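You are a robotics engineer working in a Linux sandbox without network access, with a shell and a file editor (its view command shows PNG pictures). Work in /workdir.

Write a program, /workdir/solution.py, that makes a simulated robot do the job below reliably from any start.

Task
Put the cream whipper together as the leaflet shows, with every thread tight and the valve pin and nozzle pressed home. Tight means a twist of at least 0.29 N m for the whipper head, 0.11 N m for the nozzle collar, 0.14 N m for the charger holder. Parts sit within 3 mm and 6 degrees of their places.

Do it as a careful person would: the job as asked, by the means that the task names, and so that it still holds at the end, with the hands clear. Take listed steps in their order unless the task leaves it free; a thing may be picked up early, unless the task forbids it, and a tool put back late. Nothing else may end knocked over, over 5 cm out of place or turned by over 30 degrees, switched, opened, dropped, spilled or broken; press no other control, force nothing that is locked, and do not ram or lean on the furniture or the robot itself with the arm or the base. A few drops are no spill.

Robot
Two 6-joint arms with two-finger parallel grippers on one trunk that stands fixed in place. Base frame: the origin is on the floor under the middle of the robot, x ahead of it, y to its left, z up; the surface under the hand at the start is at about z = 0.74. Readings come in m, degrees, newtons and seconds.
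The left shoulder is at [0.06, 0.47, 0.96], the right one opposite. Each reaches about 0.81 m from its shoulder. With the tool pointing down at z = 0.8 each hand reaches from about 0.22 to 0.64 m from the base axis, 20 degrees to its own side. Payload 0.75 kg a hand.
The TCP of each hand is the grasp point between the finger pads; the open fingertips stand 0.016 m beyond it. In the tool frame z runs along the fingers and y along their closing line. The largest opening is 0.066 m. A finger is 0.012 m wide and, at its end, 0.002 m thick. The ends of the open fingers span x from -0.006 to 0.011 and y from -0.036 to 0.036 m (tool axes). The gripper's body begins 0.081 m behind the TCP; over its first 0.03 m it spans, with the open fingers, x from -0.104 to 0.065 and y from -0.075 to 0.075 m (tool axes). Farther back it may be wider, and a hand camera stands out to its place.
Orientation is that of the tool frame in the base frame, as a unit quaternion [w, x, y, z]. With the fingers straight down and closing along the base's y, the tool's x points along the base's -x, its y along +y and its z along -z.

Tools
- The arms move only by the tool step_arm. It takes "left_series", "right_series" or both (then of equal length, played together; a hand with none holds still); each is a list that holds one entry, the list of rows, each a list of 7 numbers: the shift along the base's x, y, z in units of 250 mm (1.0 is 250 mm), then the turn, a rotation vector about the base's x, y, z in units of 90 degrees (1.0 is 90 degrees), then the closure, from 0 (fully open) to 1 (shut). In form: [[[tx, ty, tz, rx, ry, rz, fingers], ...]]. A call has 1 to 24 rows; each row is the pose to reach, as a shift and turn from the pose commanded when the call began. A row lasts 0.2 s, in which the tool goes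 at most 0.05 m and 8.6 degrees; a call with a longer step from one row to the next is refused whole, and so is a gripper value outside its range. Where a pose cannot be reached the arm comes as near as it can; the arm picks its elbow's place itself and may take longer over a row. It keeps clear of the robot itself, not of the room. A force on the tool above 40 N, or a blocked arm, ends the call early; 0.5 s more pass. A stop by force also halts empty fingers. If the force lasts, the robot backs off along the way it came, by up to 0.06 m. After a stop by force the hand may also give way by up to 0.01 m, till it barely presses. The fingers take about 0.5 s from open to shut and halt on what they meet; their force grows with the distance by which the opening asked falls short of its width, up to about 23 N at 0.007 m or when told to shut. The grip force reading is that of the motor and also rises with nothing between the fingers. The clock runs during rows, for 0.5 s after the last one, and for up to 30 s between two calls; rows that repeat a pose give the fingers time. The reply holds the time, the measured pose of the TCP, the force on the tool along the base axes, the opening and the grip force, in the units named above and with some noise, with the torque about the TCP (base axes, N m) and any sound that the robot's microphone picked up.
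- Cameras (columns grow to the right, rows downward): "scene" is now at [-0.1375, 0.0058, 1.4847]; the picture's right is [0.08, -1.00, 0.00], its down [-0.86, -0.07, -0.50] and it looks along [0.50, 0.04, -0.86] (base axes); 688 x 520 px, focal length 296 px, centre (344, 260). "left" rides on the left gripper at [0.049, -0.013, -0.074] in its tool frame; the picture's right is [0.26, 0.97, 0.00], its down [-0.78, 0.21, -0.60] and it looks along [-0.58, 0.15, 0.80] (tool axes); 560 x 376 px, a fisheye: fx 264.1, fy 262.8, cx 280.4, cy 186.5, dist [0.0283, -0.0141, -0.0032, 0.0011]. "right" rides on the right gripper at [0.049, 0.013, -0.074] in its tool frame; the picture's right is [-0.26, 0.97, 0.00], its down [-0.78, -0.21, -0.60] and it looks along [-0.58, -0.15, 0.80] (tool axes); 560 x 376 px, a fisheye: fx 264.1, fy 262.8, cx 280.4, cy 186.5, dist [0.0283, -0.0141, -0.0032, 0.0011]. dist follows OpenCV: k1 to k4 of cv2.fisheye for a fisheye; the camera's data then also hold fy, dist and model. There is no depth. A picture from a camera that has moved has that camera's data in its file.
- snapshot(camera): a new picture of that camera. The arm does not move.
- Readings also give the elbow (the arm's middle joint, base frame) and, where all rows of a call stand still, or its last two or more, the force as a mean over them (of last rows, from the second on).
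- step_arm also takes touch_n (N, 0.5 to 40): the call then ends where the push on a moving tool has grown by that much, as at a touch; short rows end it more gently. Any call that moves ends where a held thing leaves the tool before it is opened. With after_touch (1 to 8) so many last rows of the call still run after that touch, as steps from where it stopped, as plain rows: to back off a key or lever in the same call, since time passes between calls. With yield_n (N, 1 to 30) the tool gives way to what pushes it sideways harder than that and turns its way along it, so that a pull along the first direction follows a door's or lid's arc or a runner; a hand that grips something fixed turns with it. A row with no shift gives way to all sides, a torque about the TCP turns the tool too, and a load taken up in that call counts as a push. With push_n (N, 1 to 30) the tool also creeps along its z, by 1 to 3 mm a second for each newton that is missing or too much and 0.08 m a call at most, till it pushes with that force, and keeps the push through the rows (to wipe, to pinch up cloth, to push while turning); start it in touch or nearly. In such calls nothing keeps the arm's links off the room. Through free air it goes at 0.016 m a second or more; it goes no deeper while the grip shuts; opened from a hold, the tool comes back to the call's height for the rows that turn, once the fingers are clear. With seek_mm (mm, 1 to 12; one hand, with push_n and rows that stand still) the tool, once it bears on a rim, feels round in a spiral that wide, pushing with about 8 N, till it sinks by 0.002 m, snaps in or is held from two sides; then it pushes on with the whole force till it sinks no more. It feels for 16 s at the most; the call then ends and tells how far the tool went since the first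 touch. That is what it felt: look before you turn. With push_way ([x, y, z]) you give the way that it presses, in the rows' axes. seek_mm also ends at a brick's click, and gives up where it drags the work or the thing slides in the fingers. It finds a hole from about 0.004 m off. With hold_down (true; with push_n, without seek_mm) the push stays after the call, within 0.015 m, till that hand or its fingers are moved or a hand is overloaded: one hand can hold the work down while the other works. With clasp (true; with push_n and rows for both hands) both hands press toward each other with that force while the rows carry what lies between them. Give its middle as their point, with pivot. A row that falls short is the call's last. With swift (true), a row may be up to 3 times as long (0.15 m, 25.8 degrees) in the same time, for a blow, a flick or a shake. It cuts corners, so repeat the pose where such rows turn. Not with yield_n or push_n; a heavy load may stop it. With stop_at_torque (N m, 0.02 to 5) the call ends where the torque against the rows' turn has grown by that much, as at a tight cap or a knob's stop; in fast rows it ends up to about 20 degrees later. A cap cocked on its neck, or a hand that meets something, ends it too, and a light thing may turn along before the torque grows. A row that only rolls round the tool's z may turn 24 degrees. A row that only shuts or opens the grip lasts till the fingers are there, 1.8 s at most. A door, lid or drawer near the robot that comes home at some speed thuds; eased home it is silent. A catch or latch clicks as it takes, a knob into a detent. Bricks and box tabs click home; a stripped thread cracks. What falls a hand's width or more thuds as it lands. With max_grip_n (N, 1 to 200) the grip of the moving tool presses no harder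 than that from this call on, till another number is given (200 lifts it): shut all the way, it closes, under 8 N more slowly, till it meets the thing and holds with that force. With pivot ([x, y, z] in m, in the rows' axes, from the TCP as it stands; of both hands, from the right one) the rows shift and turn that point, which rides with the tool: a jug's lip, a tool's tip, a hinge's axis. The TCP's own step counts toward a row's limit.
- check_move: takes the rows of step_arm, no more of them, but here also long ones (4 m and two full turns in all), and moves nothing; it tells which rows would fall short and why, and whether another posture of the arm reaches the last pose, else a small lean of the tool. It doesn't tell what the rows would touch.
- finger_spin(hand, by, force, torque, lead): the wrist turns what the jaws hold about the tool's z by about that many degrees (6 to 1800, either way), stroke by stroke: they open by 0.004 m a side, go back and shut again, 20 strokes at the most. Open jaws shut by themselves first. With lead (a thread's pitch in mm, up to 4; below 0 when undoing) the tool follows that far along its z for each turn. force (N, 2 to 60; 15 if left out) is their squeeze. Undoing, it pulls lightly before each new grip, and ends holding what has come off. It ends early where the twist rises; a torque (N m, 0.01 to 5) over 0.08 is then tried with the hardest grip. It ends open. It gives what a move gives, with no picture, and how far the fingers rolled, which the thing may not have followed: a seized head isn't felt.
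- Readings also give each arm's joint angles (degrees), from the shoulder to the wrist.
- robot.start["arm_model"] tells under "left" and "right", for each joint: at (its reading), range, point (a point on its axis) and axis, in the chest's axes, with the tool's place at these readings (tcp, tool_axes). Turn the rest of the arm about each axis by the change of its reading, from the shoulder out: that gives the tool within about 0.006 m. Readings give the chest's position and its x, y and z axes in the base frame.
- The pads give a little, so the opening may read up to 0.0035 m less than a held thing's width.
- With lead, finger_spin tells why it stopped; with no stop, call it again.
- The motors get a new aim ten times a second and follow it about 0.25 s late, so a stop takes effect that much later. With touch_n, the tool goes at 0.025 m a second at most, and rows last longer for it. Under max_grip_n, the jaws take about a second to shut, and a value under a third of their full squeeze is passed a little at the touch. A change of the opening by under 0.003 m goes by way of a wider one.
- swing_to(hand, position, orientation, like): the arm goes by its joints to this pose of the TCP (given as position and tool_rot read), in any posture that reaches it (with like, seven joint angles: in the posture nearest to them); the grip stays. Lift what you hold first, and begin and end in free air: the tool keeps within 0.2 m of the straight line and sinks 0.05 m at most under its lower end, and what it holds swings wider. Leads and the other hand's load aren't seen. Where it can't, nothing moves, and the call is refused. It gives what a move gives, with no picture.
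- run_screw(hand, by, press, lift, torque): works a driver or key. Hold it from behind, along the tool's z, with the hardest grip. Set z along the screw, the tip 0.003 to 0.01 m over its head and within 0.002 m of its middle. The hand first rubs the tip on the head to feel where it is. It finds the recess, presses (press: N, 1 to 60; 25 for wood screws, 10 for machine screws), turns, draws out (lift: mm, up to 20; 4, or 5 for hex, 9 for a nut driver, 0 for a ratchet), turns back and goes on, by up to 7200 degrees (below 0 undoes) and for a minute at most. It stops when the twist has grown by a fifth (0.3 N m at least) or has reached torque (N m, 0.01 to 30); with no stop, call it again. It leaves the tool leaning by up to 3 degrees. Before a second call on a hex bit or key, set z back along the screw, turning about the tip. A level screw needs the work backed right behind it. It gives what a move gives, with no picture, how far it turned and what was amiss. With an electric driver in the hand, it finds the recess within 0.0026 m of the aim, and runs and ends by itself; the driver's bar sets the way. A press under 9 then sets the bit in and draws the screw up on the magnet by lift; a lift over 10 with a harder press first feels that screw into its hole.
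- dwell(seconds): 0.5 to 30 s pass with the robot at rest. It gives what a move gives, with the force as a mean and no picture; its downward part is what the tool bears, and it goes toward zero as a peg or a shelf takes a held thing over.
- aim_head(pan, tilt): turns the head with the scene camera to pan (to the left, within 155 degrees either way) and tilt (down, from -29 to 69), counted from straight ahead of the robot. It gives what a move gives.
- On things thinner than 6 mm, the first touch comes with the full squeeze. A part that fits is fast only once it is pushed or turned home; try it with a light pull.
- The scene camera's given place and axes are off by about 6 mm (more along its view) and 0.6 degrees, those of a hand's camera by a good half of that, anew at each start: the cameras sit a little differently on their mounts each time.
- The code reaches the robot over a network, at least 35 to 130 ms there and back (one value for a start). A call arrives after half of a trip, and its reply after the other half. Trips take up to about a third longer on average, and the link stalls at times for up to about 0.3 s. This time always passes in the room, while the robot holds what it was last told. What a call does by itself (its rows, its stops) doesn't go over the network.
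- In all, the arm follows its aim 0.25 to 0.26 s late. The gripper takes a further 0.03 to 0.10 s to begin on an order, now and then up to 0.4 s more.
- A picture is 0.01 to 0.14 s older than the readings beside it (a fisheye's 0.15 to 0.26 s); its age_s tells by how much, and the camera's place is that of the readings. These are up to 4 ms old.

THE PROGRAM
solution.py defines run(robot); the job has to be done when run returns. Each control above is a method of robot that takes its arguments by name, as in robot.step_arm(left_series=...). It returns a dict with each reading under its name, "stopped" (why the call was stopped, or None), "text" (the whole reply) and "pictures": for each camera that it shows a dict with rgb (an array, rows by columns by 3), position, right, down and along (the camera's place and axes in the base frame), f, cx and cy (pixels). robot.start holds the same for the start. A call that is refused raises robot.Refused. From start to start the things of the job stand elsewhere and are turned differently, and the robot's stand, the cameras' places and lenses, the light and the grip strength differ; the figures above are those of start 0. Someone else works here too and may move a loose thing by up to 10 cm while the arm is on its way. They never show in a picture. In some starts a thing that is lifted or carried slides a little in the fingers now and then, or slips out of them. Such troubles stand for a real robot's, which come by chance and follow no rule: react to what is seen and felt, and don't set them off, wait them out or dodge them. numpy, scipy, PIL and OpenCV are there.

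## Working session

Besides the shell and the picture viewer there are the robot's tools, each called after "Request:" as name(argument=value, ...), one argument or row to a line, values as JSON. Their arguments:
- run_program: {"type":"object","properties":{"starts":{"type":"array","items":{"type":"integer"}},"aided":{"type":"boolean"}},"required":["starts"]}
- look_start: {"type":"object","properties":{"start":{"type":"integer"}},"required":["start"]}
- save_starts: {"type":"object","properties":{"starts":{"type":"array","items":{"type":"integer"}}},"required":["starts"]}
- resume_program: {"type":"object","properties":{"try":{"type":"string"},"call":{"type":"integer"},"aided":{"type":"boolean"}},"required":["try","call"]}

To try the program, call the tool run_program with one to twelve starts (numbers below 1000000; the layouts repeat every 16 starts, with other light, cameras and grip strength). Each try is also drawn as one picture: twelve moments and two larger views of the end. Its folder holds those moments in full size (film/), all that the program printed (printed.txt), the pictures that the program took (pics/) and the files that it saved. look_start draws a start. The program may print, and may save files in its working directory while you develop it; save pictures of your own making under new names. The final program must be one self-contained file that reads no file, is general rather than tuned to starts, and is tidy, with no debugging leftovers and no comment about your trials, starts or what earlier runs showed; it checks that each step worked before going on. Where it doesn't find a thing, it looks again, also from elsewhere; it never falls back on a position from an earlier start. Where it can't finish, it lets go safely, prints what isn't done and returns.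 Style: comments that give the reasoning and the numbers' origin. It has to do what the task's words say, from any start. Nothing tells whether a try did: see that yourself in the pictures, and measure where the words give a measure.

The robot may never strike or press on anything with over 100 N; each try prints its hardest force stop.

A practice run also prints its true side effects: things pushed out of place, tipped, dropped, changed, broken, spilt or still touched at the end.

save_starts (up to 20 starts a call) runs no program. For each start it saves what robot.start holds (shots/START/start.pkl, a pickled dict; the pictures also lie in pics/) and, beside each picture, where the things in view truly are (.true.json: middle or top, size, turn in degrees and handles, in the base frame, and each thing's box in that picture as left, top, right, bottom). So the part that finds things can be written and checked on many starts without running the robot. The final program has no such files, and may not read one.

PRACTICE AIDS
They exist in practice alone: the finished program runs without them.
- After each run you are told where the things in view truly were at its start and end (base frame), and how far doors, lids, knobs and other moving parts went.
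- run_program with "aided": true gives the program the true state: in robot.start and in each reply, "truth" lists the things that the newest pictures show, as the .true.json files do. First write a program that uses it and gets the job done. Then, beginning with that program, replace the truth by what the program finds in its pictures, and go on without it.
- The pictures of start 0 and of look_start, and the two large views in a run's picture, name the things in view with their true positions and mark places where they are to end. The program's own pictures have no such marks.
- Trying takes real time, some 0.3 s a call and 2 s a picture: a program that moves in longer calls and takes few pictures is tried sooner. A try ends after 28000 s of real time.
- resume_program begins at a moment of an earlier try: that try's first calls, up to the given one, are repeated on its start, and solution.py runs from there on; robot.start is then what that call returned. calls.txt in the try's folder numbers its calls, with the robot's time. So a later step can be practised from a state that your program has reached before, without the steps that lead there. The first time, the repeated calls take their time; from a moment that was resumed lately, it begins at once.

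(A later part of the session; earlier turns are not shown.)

View /workdir/pics/all_scene.png

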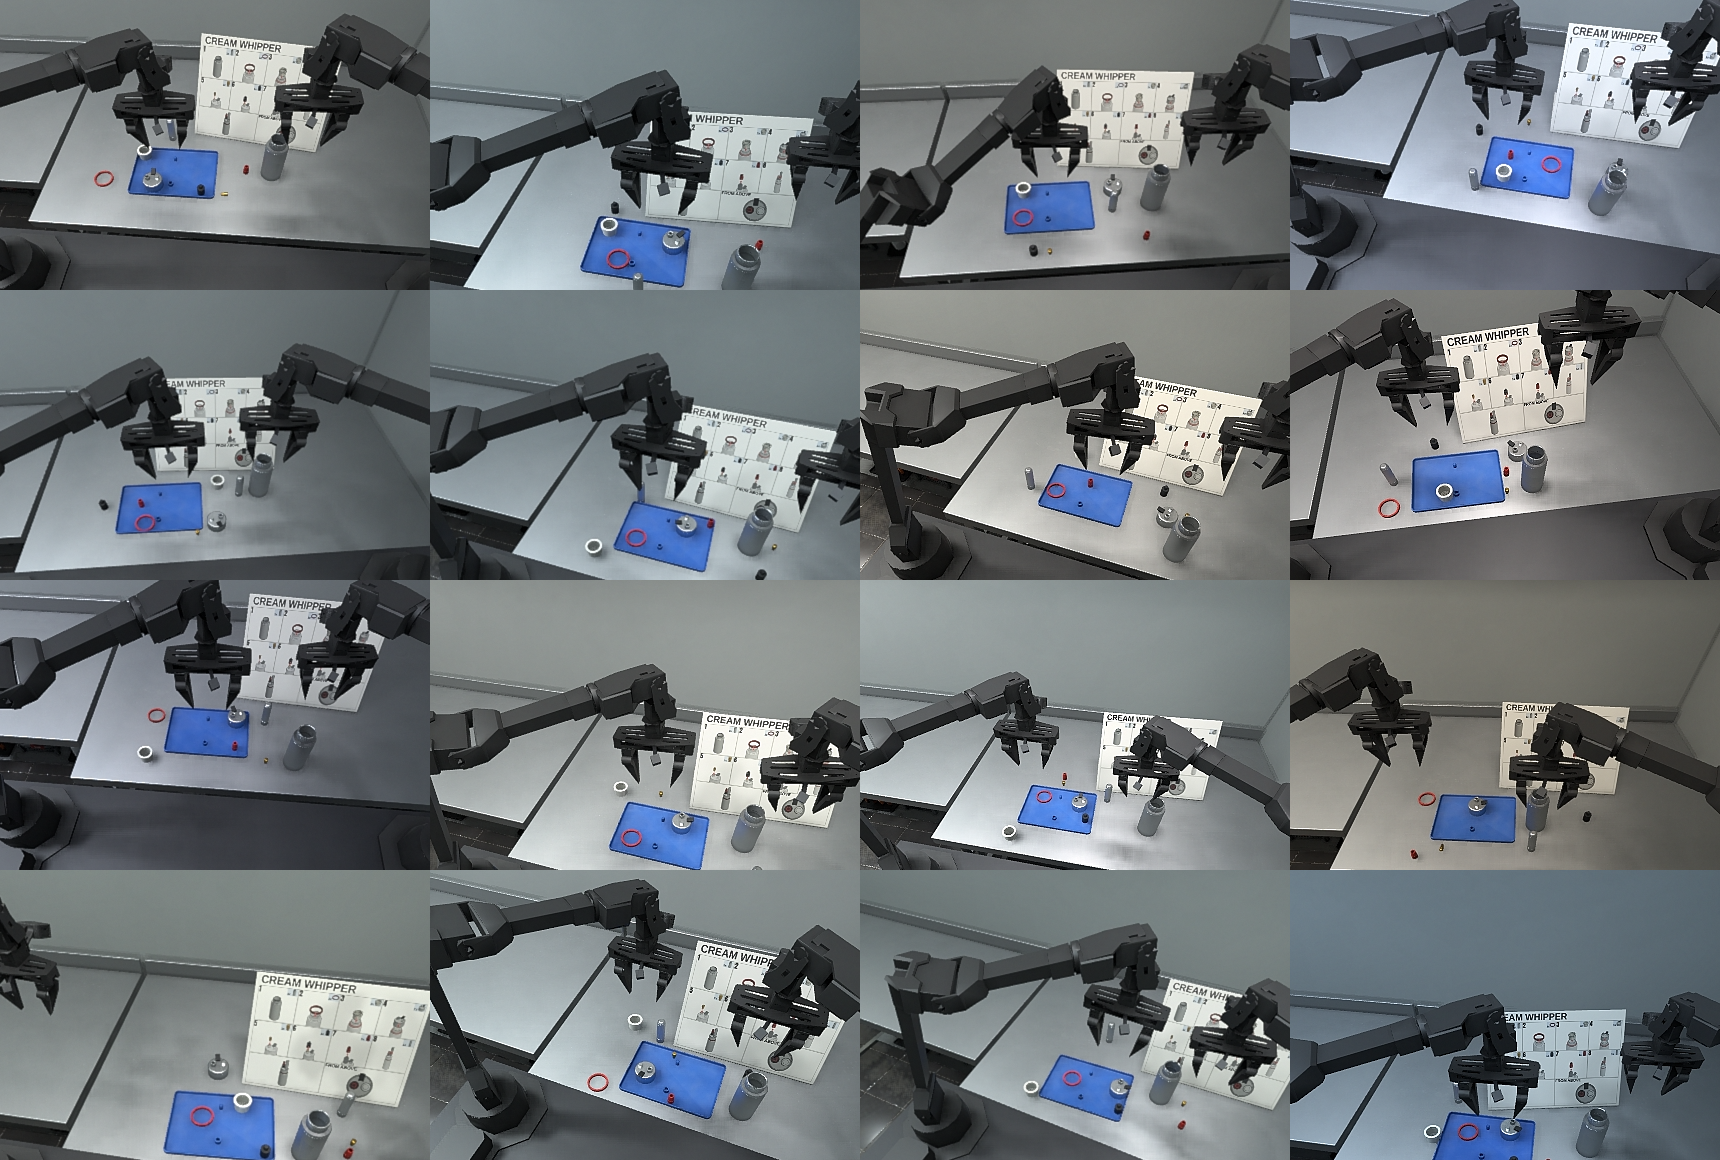

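View /workdir/pics/a.png

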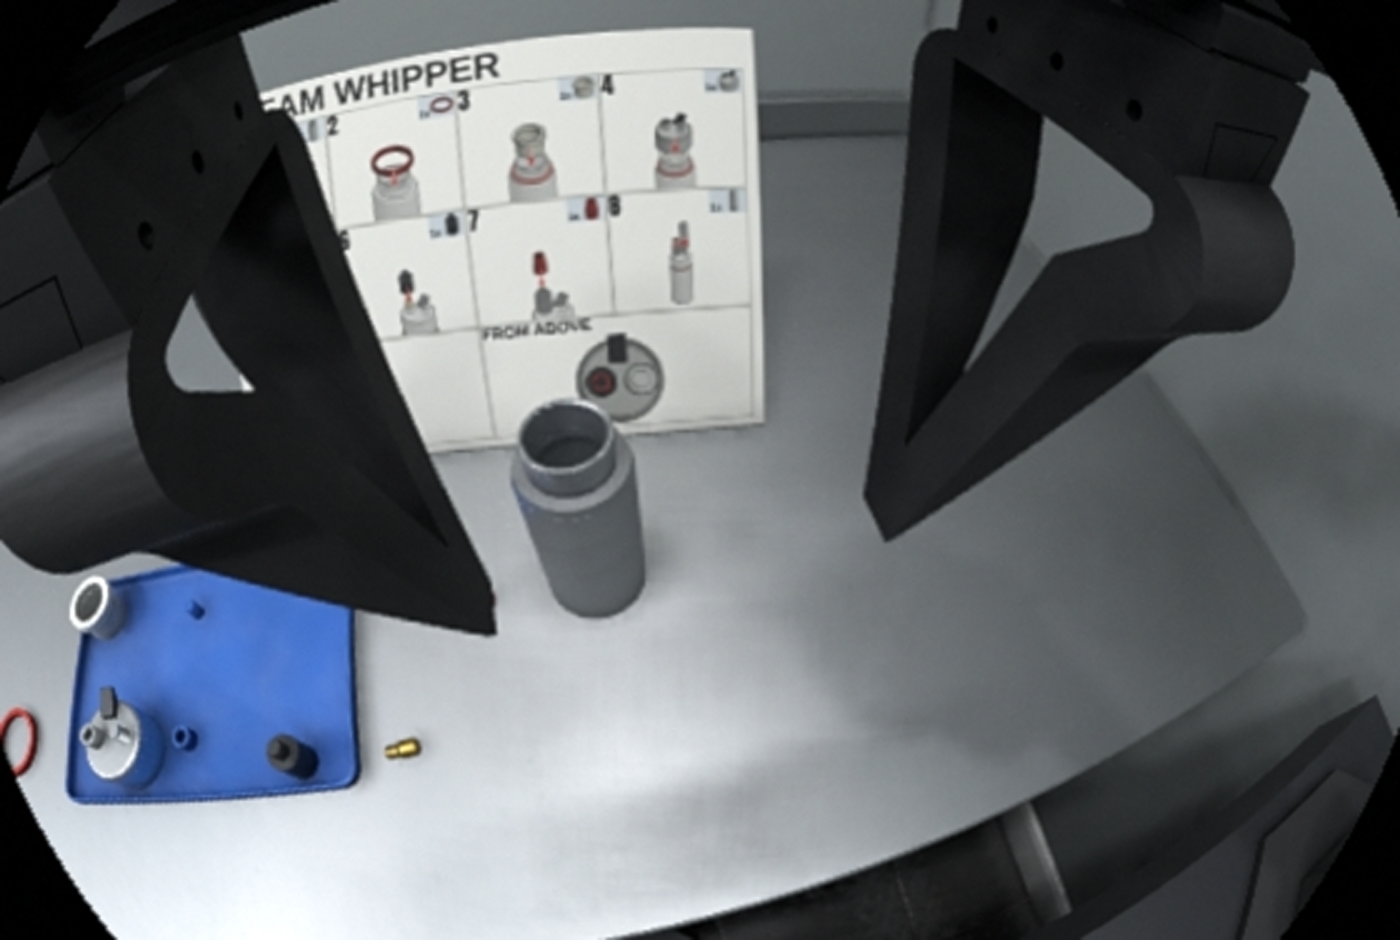

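```bash
mkdir -p /workdir/dev; cd /workdir; cat > dev/base0.py <<'E'
import numpy as np, cv2, pickle, time
from scipy.spatial.transform import Rotation as Rot
def qR(q): return Rot.from_quat([q[1],q[2],q[3],q[0]]).as_matrix()
def Rq(R):
    x,y,z,w=Rot.from_matrix(R).as_quat(); return [float(w),float(x),float(y),float(z)]
DOWN=np.diag([-1.,1.,-1.])
def rot(ax,deg):
    a=np.array(ax,float); return Rot.from_rotvec(a/np.linalg.norm(a)*np.radians(deg)).as_matrix()
class B:
    def __init__(s,robot):
        s.r=robot; s.last=robot.start; s.log=[]
        s.cp={h:np.array(s.last[h+'_position']) for h in('left','right')}
        s.cR={h:qR(s.last[h+'_tool_rot']) for h in('left','right')}
        s.g={'left':0.,'right':0.}
    def rec(s,name,r,**k):
        s.last={**s.last,**r}
        s.log.append(dict(name=name,r=r,cp={h:v.copy() for h,v in s.cp.items()},cR={h:v.copy() for h,v in s.cR.items()},**k)); return r
    def move(s,h,p=None,R=None,g=None,v=0.04,w=8.,hold=0,**kw):
        p=s.cp[h] if p is None else np.array(p,float); R=s.cR[h] if R is None else R
        if g is not None: s.g[h]=g
        d=p-s.cp[h]; rv=Rot.from_matrix(R@s.cR[h].T).as_rotvec()
        n=int(max(1,np.ceil(np.linalg.norm(d)/v),np.ceil(np.degrees(np.linalg.norm(rv))/w)))
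        done=0
        while done<n:
            k=min(24-hold,n-done)
            rows=[list(d/n*(i+1)/0.25)+list(rv/n*(i+1)/(np.pi/2))+[s.g[h]] for i in range(k)]
            done+=k
            if done==n: rows+=[rows[-1]]*hold
            r=s.r.step_arm(**{h+'_series':[[[float(x) for x in q] for q in rows]]},**kw)
            s.cp[h]=s.cp[h]+d/n*k; s.cR[h]=Rot.from_rotvec(rv/n*k).as_matrix()@s.cR[h]
            s.rec('move',r)
            if r['stopped']: print('STOPPED',r['stopped']); break
        return r
    def snap(s,c,tag=''):
        r=s.r.snapshot(camera=c); s.rec('snap',r,tag=tag,cam=c); return r
    def save(s): pickle.dump(s.log,open('log.pkl','wb'))
E
cat > dev/p1.py <<'E'
def run(robot):
    b=B(robot)
    t=time.time()
    r=b.move('right',[0.45,-0.0,1.02],rot([0,1,0],-25)@rot([0,0,1],10)@DOWN) if False else None
    r=b.move('left',[0.33,0.25,1.0]); print(r['text'], list(r.keys()), list(r['pictures'].keys()), time.time()-t)
    for p in ([0.53,0.0,0.97],[0.53,-0.17,0.97],[0.58,0.03,0.94],[0.58,-0.08,0.94],[0.57,-0.2,0.94],[0.56,-0.2,0.86]):
        r=b.move('right',p,rot([0,1,0],-25)@DOWN); print(b.cp['right'],r['right_position'],r['right_tool_rot'])
        t=time.time(); r=b.snap('right'); print(time.time()-t)
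    print(r['text'])
    b.move('right',[0.5,-0.2,1.0]); b.move('right',[0.33,-0.25,1.0],DOWN)
    for p in ([0.408,0.238,0.81],[0.521,0.286,0.80],[0.418,0.403,0.79],[0.386,0.087,0.80],[0.385,0.015,0.79],[0.48,-0.02,0.83]):
        p=np.array(p)
        b.move('left',p+[0,0,0.06],DOWN)
        r=b.move('left',p+[0,0,0.015]); print(b.cp['left'],r['left_position'],r['left_tool_rot'])
        b.snap('left')
        b.move('left',p+[0,0,0.06],DOWN)
    b.save()
E
cat dev/base0.py dev/p1.py > solution.py
```

```text
(no output)
```

Request:
run_program(
  starts=[0],
  aided=true,
)

```text
start 0: the program ran to its end; ended at 36 s after 39 calls; force stops 0; side effects: none; picture: runs/002_start0/film.png
truly, at the start (base frame, m): whipper bottle middle [0.48, -0.129, 0.816], turned 88.0 degrees; neck gasket middle [0.418, 0.403, 0.744], turned 1.0 degrees; neck sieve middle [0.521, 0.286, 0.76], turned 78.0 degrees; whipper head middle [0.408, 0.238, 0.766], turned -89.0 degrees; valve pin middle [0.385, 0.015, 0.746], turned 5.0 degrees; nozzle collar middle [0.386, 0.087, 0.763], turned -143.0 degrees; piping nozzle middle [0.48, -0.049, 0.755], turned 19.0 degrees; charger holder middle [0.613, 0.21, 0.783], turned -116.0 degrees; cream whipper parts tray middle [0.46, 0.18, 0.749], turned -90.0 degrees; cream whipper leaflet middle [0.704, -0.086, 0.873], turned -98.0 degrees
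truly, at the end (base frame, m): whipper bottle middle [0.48, -0.129, 0.816], turned 88.0 degrees; neck gasket middle [0.418, 0.403, 0.744], turned 1.0 degrees; neck sieve middle [0.521, 0.286, 0.76], turned 78.0 degrees; whipper head middle [0.408, 0.238, 0.766], turned -89.0 degrees; valve pin middle [0.385, 0.015, 0.746], turned 5.0 degrees; nozzle collar middle [0.386, 0.087, 0.763], turned -143.0 degrees; piping nozzle middle [0.48, -0.049, 0.755], turned 19.0 degrees; cream whipper parts tray middle [0.46, 0.18, 0.749], turned -90.0 degrees; cream whipper leaflet middle [0.704, -0.086, 0.873], turned -98.0 degrees
time_s: 1.2
left_position: [0.3307, 0.2474, 1.0008]
left_tool_rot: [-0.01, 0.0, 1.0, 0.007]
left_ft_force: [5.3, -4.6, 1.3]
left_moment: [0.16, 0.07, -0.05]
left_gripper_width: 0.0655
left_grasp_force: 0.1
left_joint angles: [39.4, 0.3, 0.0, 101.1, 0.1, 80.0, 39.3]
left_elbow: [0.1073, 0.4316, 1.2628]
right_position: [0.321, -0.1467, 1.0574]
right_tool_rot: [-0.003, -0.002, 1.0, -0.004]
right_ft_force: [4.0, 4.1, 3.1]
right_moment: [-0.09, 0.11, 0.01]
right_gripper_width: 0.0658
right_grasp_force: 0.1
right_joint angles: [51.1, 11.5, 0.0, 75.7, 0.0, 93.5, 50.7]
right_elbow: [0.1342, -0.3762, 1.2411]
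left joints allow a turn about the tool's z of: [210.0, -130.0]
chest position: [-0.0001, 0.0001, 0.9599]
chest axes: [[1.0, 0.0, 0.0], [0.0, 1.0, 0.0], [0.0, 0.0, 1.0]]
head pan, tilt: [4.7, 59.8] ['stopped', 'text', 'time_s', 'left_position', 'left_tool_rot', 'left_ft_force', 'left_moment', 'left_gripper_width', 'left_grasp_force', 'left_joint angles', 'left_elbow', 'right_position', 'right_tool_rot', 'right_ft_force', 'right_moment', 'right_gripper_width', 'right_grasp_force', 'right_joint angles', 'right_elbow', "left joints allow a turn about the tool's z of", 'chest position', 'chest axes', 'head pan, tilt', 'truth', 'pictures'] [] 0.9145488739013672
[0.53 0.   0.97] [0.4797, -0.03, 0.9881] [0.165, -0.005, 0.986, -0.001]
1.954695463180542
[ 0.53 -0.17  0.97] [0.4836, -0.2029, 0.9812] [0.16, -0.004, 0.987, -0.005]
1.7415626049041748
[0.58 0.03 0.94] [0.5186, -0.0506, 0.9614] [0.164, -0.004, 0.986, 0.0]
1.5816471576690674
[ 0.58 -0.08  0.94] [0.5213, -0.1613, 0.9547] [0.159, -0.002, 0.987, -0.007]
1.5393850803375244
[ 0.57 -0.2   0.94] [0.51, -0.2812, 0.9603] [0.159, -0.003, 0.987, -0.002]
1.6312177181243896
[ 0.56 -0.2   0.86] [0.4996, -0.282, 0.8929] [0.169, -0.003, 0.986, 0.005]
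2.0960068702697754
taken
[0.408 0.238 0.825] [0.4072, 0.2372, 0.8301] [0.003, 0.003, 1.0, -0.004]
[0.521 0.286 0.815] [0.5208, 0.2878, 0.8186] [0.002, 0.0, 1.0, -0.004]
[0.418 0.403 0.805] [0.418, 0.4029, 0.8113] [0.004, 0.002, 1.0, -0.006]
[0.386 0.087 0.815] [0.3843, 0.0874, 0.8195] [0.003, 0.003, 1.0, -0.004]
[0.385 0.015 0.805] [0.3838, 0.0165, 0.8076] [0.002, 0.003, 1.0, -0.004]
[ 0.48  -0.02   0.845] [0.4286, 0.0017, 0.8232] [0.003, 0.001, 1.0, -0.003]
```

```bash
cd /workdir/runs/002_start0; ls . pics film; cat calls.txt | cut -c1-220 | head -50; python3 - <<'E'
import pickle
L=pickle.load(open('log.pkl','rb'))
for i in (1,5,-4,-3):
    print(L[i]['r']['text']); print()
print(L[2]['r'].keys()); print(L[2]['r']['truth'])
E
```

```text
.:
calls.txt
film
film.png
log.pkl
pics
printed.txt
solution.py

film:
00_0s.png
01_5s.png
02_5s.png
03_11s.png
04_17s.png
05_17s.png
06_23s.png
07_23s.png
08_28s.png
09_34s.png
10_34s.png
11_36s.png

pics:
000_left.json
000_left.png
000_right.json
000_right.png
000_scene.json
000_scene.png
003_right.json
003_right.png
006_right.json
006_right.png
008_right.json
008_right.png
010_right.json
010_right.png
012_right.json
012_right.png
015_right.json
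015_right.png
021_left.json
021_left.png
025_left.json
025_left.png
030_left.json
030_left.png
035_left.json
035_left.png
039_left.json
039_left.png
044_left.json
044_left.png
1 1.2 s step_arm
2 3.2 s step_arm
3 3.3 s snapshot
4 5.1 s step_arm
5 5.2 s snapshot
6 6.9 s step_arm
7 7.0 s snapshot
8 8.4 s step_arm
9 8.5 s snapshot
10 9.9 s step_arm
11 10.0 s snapshot
12 11.3 s step_arm
13 11.3 s snapshot
14 12.8 s step_arm
15 14.4 s step_arm
16 15.8 s step_arm
17 16.8 s step_arm
18 16.9 s snapshot
19 17.9 s step_arm
20 19.3 s step_arm
21 20.3 s step_arm
22 20.4 s snapshot
23 21.4 s step_arm
24 22.8 s step_arm
25 23.8 s step_arm
26 23.9 s snapshot
27 24.9 s step_arm
28 27.2 s step_arm
29 28.2 s step_arm
30 28.3 s snapshot
31 29.4 s step_arm
32 30.4 s step_arm
33 31.4 s step_arm
34 31.5 s snapshot
35 32.6 s step_arm
36 33.8 s step_arm
37 34.8 s step_arm
38 34.9 s snapshot
39 35.9 s step_arm
time_s: 3.2
left_position: [0.3303, 0.2478, 1.0001]
left_tool_rot: [-0.011, 0.0, 1.0, 0.007]
left_ft_force: [4.9, -4.2, 0.6]
left_moment: [0.17, 0.09, -0.02]
left_gripper_width: 0.0655
left_grasp_force: 0.0
left_joint angles: [39.4, 0.3, 0.0, 101.3, 0.2, 80.0, 39.3]
left_elbow: [0.1073, 0.4316, 1.2628]
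right_position: [0.4797, -0.03, 0.9881]
right_tool_rot: [0.165, -0.005, 0.986, -0.001]
right_ft_force: [-3.4, -4.5, -0.6]
right_moment: [0.17, -0.06, 0.03]
right_gripper_width: 0.0658
right_grasp_force: 0.0
right_joint angles: [51.1, 55.7, 0.0, 15.4, -14.7, 96.5, 47.2]
right_elbow: [0.2374, -0.2512, 1.0778]
right hand out of reach, approached as far as the arm can: row 6 (row 6: the arm is stretched; short by 0.022 m and 2.0 degrees)
right joints allow a turn about the tool's z of: [120.0, -220.0]
chest position: [-0.0001, 0.0001, 0.9599]
chest axes: [[1.0, 0.0, 0.0], [0.0, 1.0, 0.0], [0.0, 0.0, 1.0]]
head pan, tilt: [4.7, 59.8]

time_s: 6.9
left_position: [0.3299, 0.248, 1.0001]
left_tool_rot: [-0.011, 0.0, 1.0, 0.007]
left_ft_force: [3.8, -3.9, 1.1]
left_moment: [0.11, 0.05, 0.01]
left_gripper_width: 0.0655
left_grasp_force: 0.2
left_joint angles: [39.4, 0.2, 0.0, 101.4, 0.2, 79.9, 39.2]
left_elbow: [0.1087, 0.4299, 1.2618]
right_position: [0.5186, -0.0506, 0.9614]
right_tool_rot: [0.164, -0.004, 0.986, 0.0]
right_ft_force: [-3.1, -2.3, 0.9]
right_moment: [0.13, -0.04, 0.03]
right_gripper_width: 0.0658
right_grasp_force: 0.2
right_joint angles: [46.8, 59.2, 0.0, 13.8, -13.6, 93.6, 43.8]
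right_elbow: [0.2551, -0.2598, 1.0646]
right hand out of reach, approached as far as the arm can: row 5 (row 5: the arm is stretched; short by 0.015 m and 0.0 degrees)
right joints allow a turn about the tool's z of: [130.0, -220.0]
chest position: [-0.0001, 0.0001, 0.9599]
chest axes: [[1.0, 0.0, 0.0], [0.0, 1.0, 0.0], [0.0, 0.0, 1.0]]
head pan, tilt: [4.7, 59.8]

time_s: 33.8
left_position: [0.4279, 0.0036, 0.8607]
left_tool_rot: [-0.005, -0.001, 1.0, 0.007]
left_ft_force: [-1.5, 0.8, 1.2]
left_moment: [0.13, 0.13, -0.01]
left_gripper_width: 0.0655
left_grasp_force: 0.1
left_joint angles: [51.7, 67.6, 0.0, 14.4, 0.0, 98.9, 51.8]
left_elbow: [0.248, 0.232, 1.0204]
left hand out of reach, approached as far as the arm can: row 2 (row 2: joint 2 at its end (1 is at the shoulder); short by 0.021 m and 0.0 degrees)
right_position: [0.2724, -0.3337, 1.0295]
right_tool_rot: [-0.049, -0.001, 0.999, 0.003]
right_ft_force: [1.5, 1.3, -0.2]
right_moment: [0.02, -0.06, 0.01]
right_gripper_width: 0.0658
right_grasp_force: 0.0
right_joint angles: [30.2, -16.7, 0.0, 113.6, 3.2, 87.8, 29.8]
right_elbow: [0.0353, -0.4844, 1.262]
left joints allow a turn about the tool's z of: [220.0, -120.0]
chest position: [-0.0001, 0.0001, 0.9599]
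chest axes: [[1.0, 0.0, 0.0], [0.0, 1.0, 0.0], [0.0, 0.0, 1.0]]
head pan, tilt: [4.7, 59.8]

time_s: 34.8
left_position: [0.4286, 0.0017, 0.8232]
left_tool_rot: [0.003, 0.001, 1.0, -0.003]
left_ft_force: [-0.1, -0.9, 0.1]
left_moment: [-0.04, 0.02, 0.01]
left_gripper_width: 0.0655
left_grasp_force: 0.1
left_joint angles: [51.8, 63.7, 0.0, 29.4, 0.0, 86.5, 51.7]
left_elbow: [0.2452, 0.2384, 1.0385]
right_position: [0.2724, -0.3338, 1.0295]
right_tool_rot: [-0.049, -0.001, 0.999, 0.003]
right_ft_force: [1.3, 1.1, -0.2]
right_moment: [0.01, -0.06, -0.03]
right_gripper_width: 0.0658
right_grasp_force: 0.0
right_joint angles: [30.2, -16.7, 0.0, 113.7, 3.2, 87.8, 29.8]
right_elbow: [0.0353, -0.4844, 1.262]
left joints allow a turn about the tool's z of: [220.0, -120.0]
chest position: [-0.0001, 0.0001, 0.9599]
chest axes: [[1.0, 0.0, 0.0], [0.0, 1.0, 0.0], [0.0, 0.0, 1.0]]
head pan, tilt: [4.7, 59.8]

dict_keys(['stopped', 'text', 'taken', 'truth', 'pictures'])
[{'name': 'whipper bottle', 'centre': [0.48, -0.129, 0.816], 'size': [0.066, 0.066, 0.152], 'yaw': 88.0, 'tilt': 0, 'foot_top_z': [0.74, 0.892]}, {'name': 'neck gasket', 'centre': [0.418, 0.403, 0.744], 'size': [0.06, 0.06, 0.008], 'yaw': 1.0, 'tilt': 0, 'foot_top_z': [0.74, 0.748]}, {'name': 'neck sieve', 'centre': [0.521, 0.286, 0.76], 'size': [0.047, 0.047, 0.032], 'yaw': 78.0, 'tilt': 0, 'foot_top_z': [0.744, 0.776]}, {'name': 'whipper head', 'centre': [0.408, 0.238, 0.766], 'size': [0.06, 0.066, 0.045], 'yaw': -89.0, 'tilt': 0, 'foot_top_z': [0.744, 0.789]}, {'name': 'valve pin', 'centre': [0.385, 0.015, 0.746], 'size': [0.012, 0.012, 0.022], 'yaw': 5.0, 'tilt': 90, 'foot_top_z': [0.739, 0.753]}, {'name': 'nozzle collar', 'centre': [0.386, 0.087, 0.763], 'size': [0.024, 0.024, 0.039], 'yaw': -143.0, 'tilt': 0, 'foot_top_z':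 [0.744, 0.783]}, {'name': 'piping nozzle', 'centre': [0.48, -0.049, 0.755], 'size': [0.018, 0.018, 0.03], 'yaw': 19.0, 'tilt': 0, 'foot_top_z': [0.74, 0.77]}, {'name': 'charger holder', 'centre': [0.613, 0.21, 0.783], 'size': [0.025, 0.025, 0.087], 'yaw': -116.0, 'tilt': 0, 'foot_top_z': [0.74, 0.827]}, {'name': 'cream whipper leaflet', 'centre': [0.704, -0.086, 0.873], 'size': [0.42, 0.193, 0.265], 'yaw': -98.0, 'tilt': 0, 'foot_top_z': [0.74, 1.005]}, {'name': 'cream whipper parts tray', 'centre': [0.46, 0.18, 0.749], 'size': [0.27, 0.19, 0.018], 'yaw': -90.0, 'tilt': 0, 'foot_top_z': [0.74, 0.758]}]
```

View /workdir/runs/002_start0/film.png

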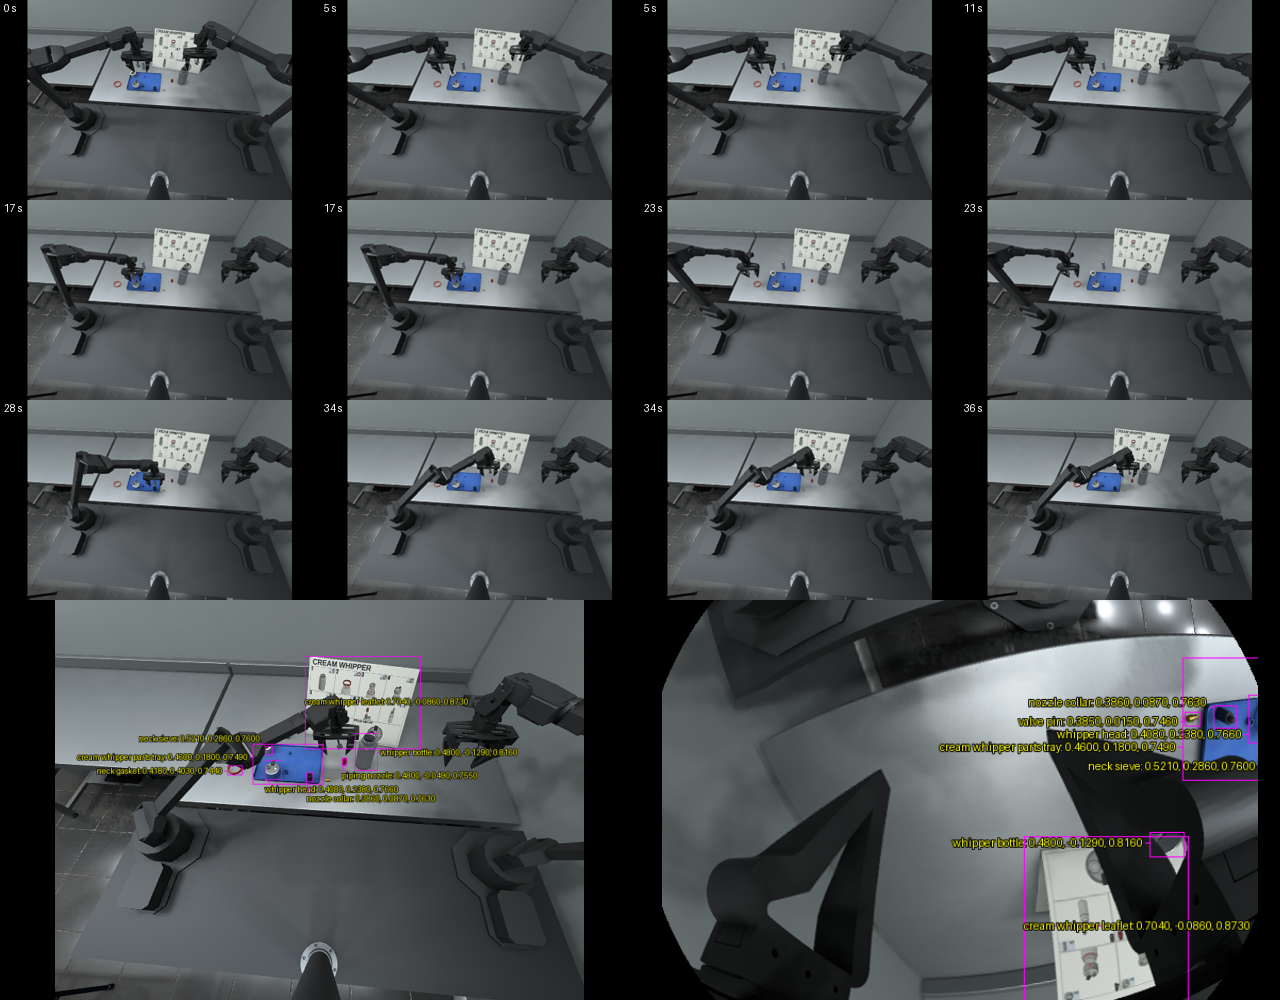

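```bash
cd /workdir; cat > dev/mont.py <<'E'
import sys,cv2,numpy as np
# usage: mont.py out cols scale rot files...
out,cols,sc,rot=sys.argv[1],int(sys.argv[2]),float(sys.argv[3]),int(sys.argv[4])
ims=[]
for f in sys.argv[5:]:
    im=cv2.imread(f)
    if rot and im.shape[0]==376: im=cv2.rotate(im,cv2.ROTATE_180)
    im=cv2.resize(im,(int(560*sc),int(376*sc)),interpolation=cv2.INTER_CUBIC)
    cv2.putText(im,f.split('/')[-1],(4,14),0,0.5,(0,255,255),1)
    ims.append(im)
while len(ims)%cols: ims.append(np.zeros_like(ims[0]))
cv2.imwrite(out,np.vstack([np.hstack(ims[i:i+cols]) for i in range(0,len(ims),cols)]))
E
P=runs/002_start0/pics; python3 dev/mont.py pics/a.png 2 1.7 1 $P/003_right.png $P/006_right.png $P/008_right.png $P/010_right.png;  python3 dev/mont.py pics/b.png 2 1.6 1 $P/0[234]*_left.png
```

```text
(no output)
```

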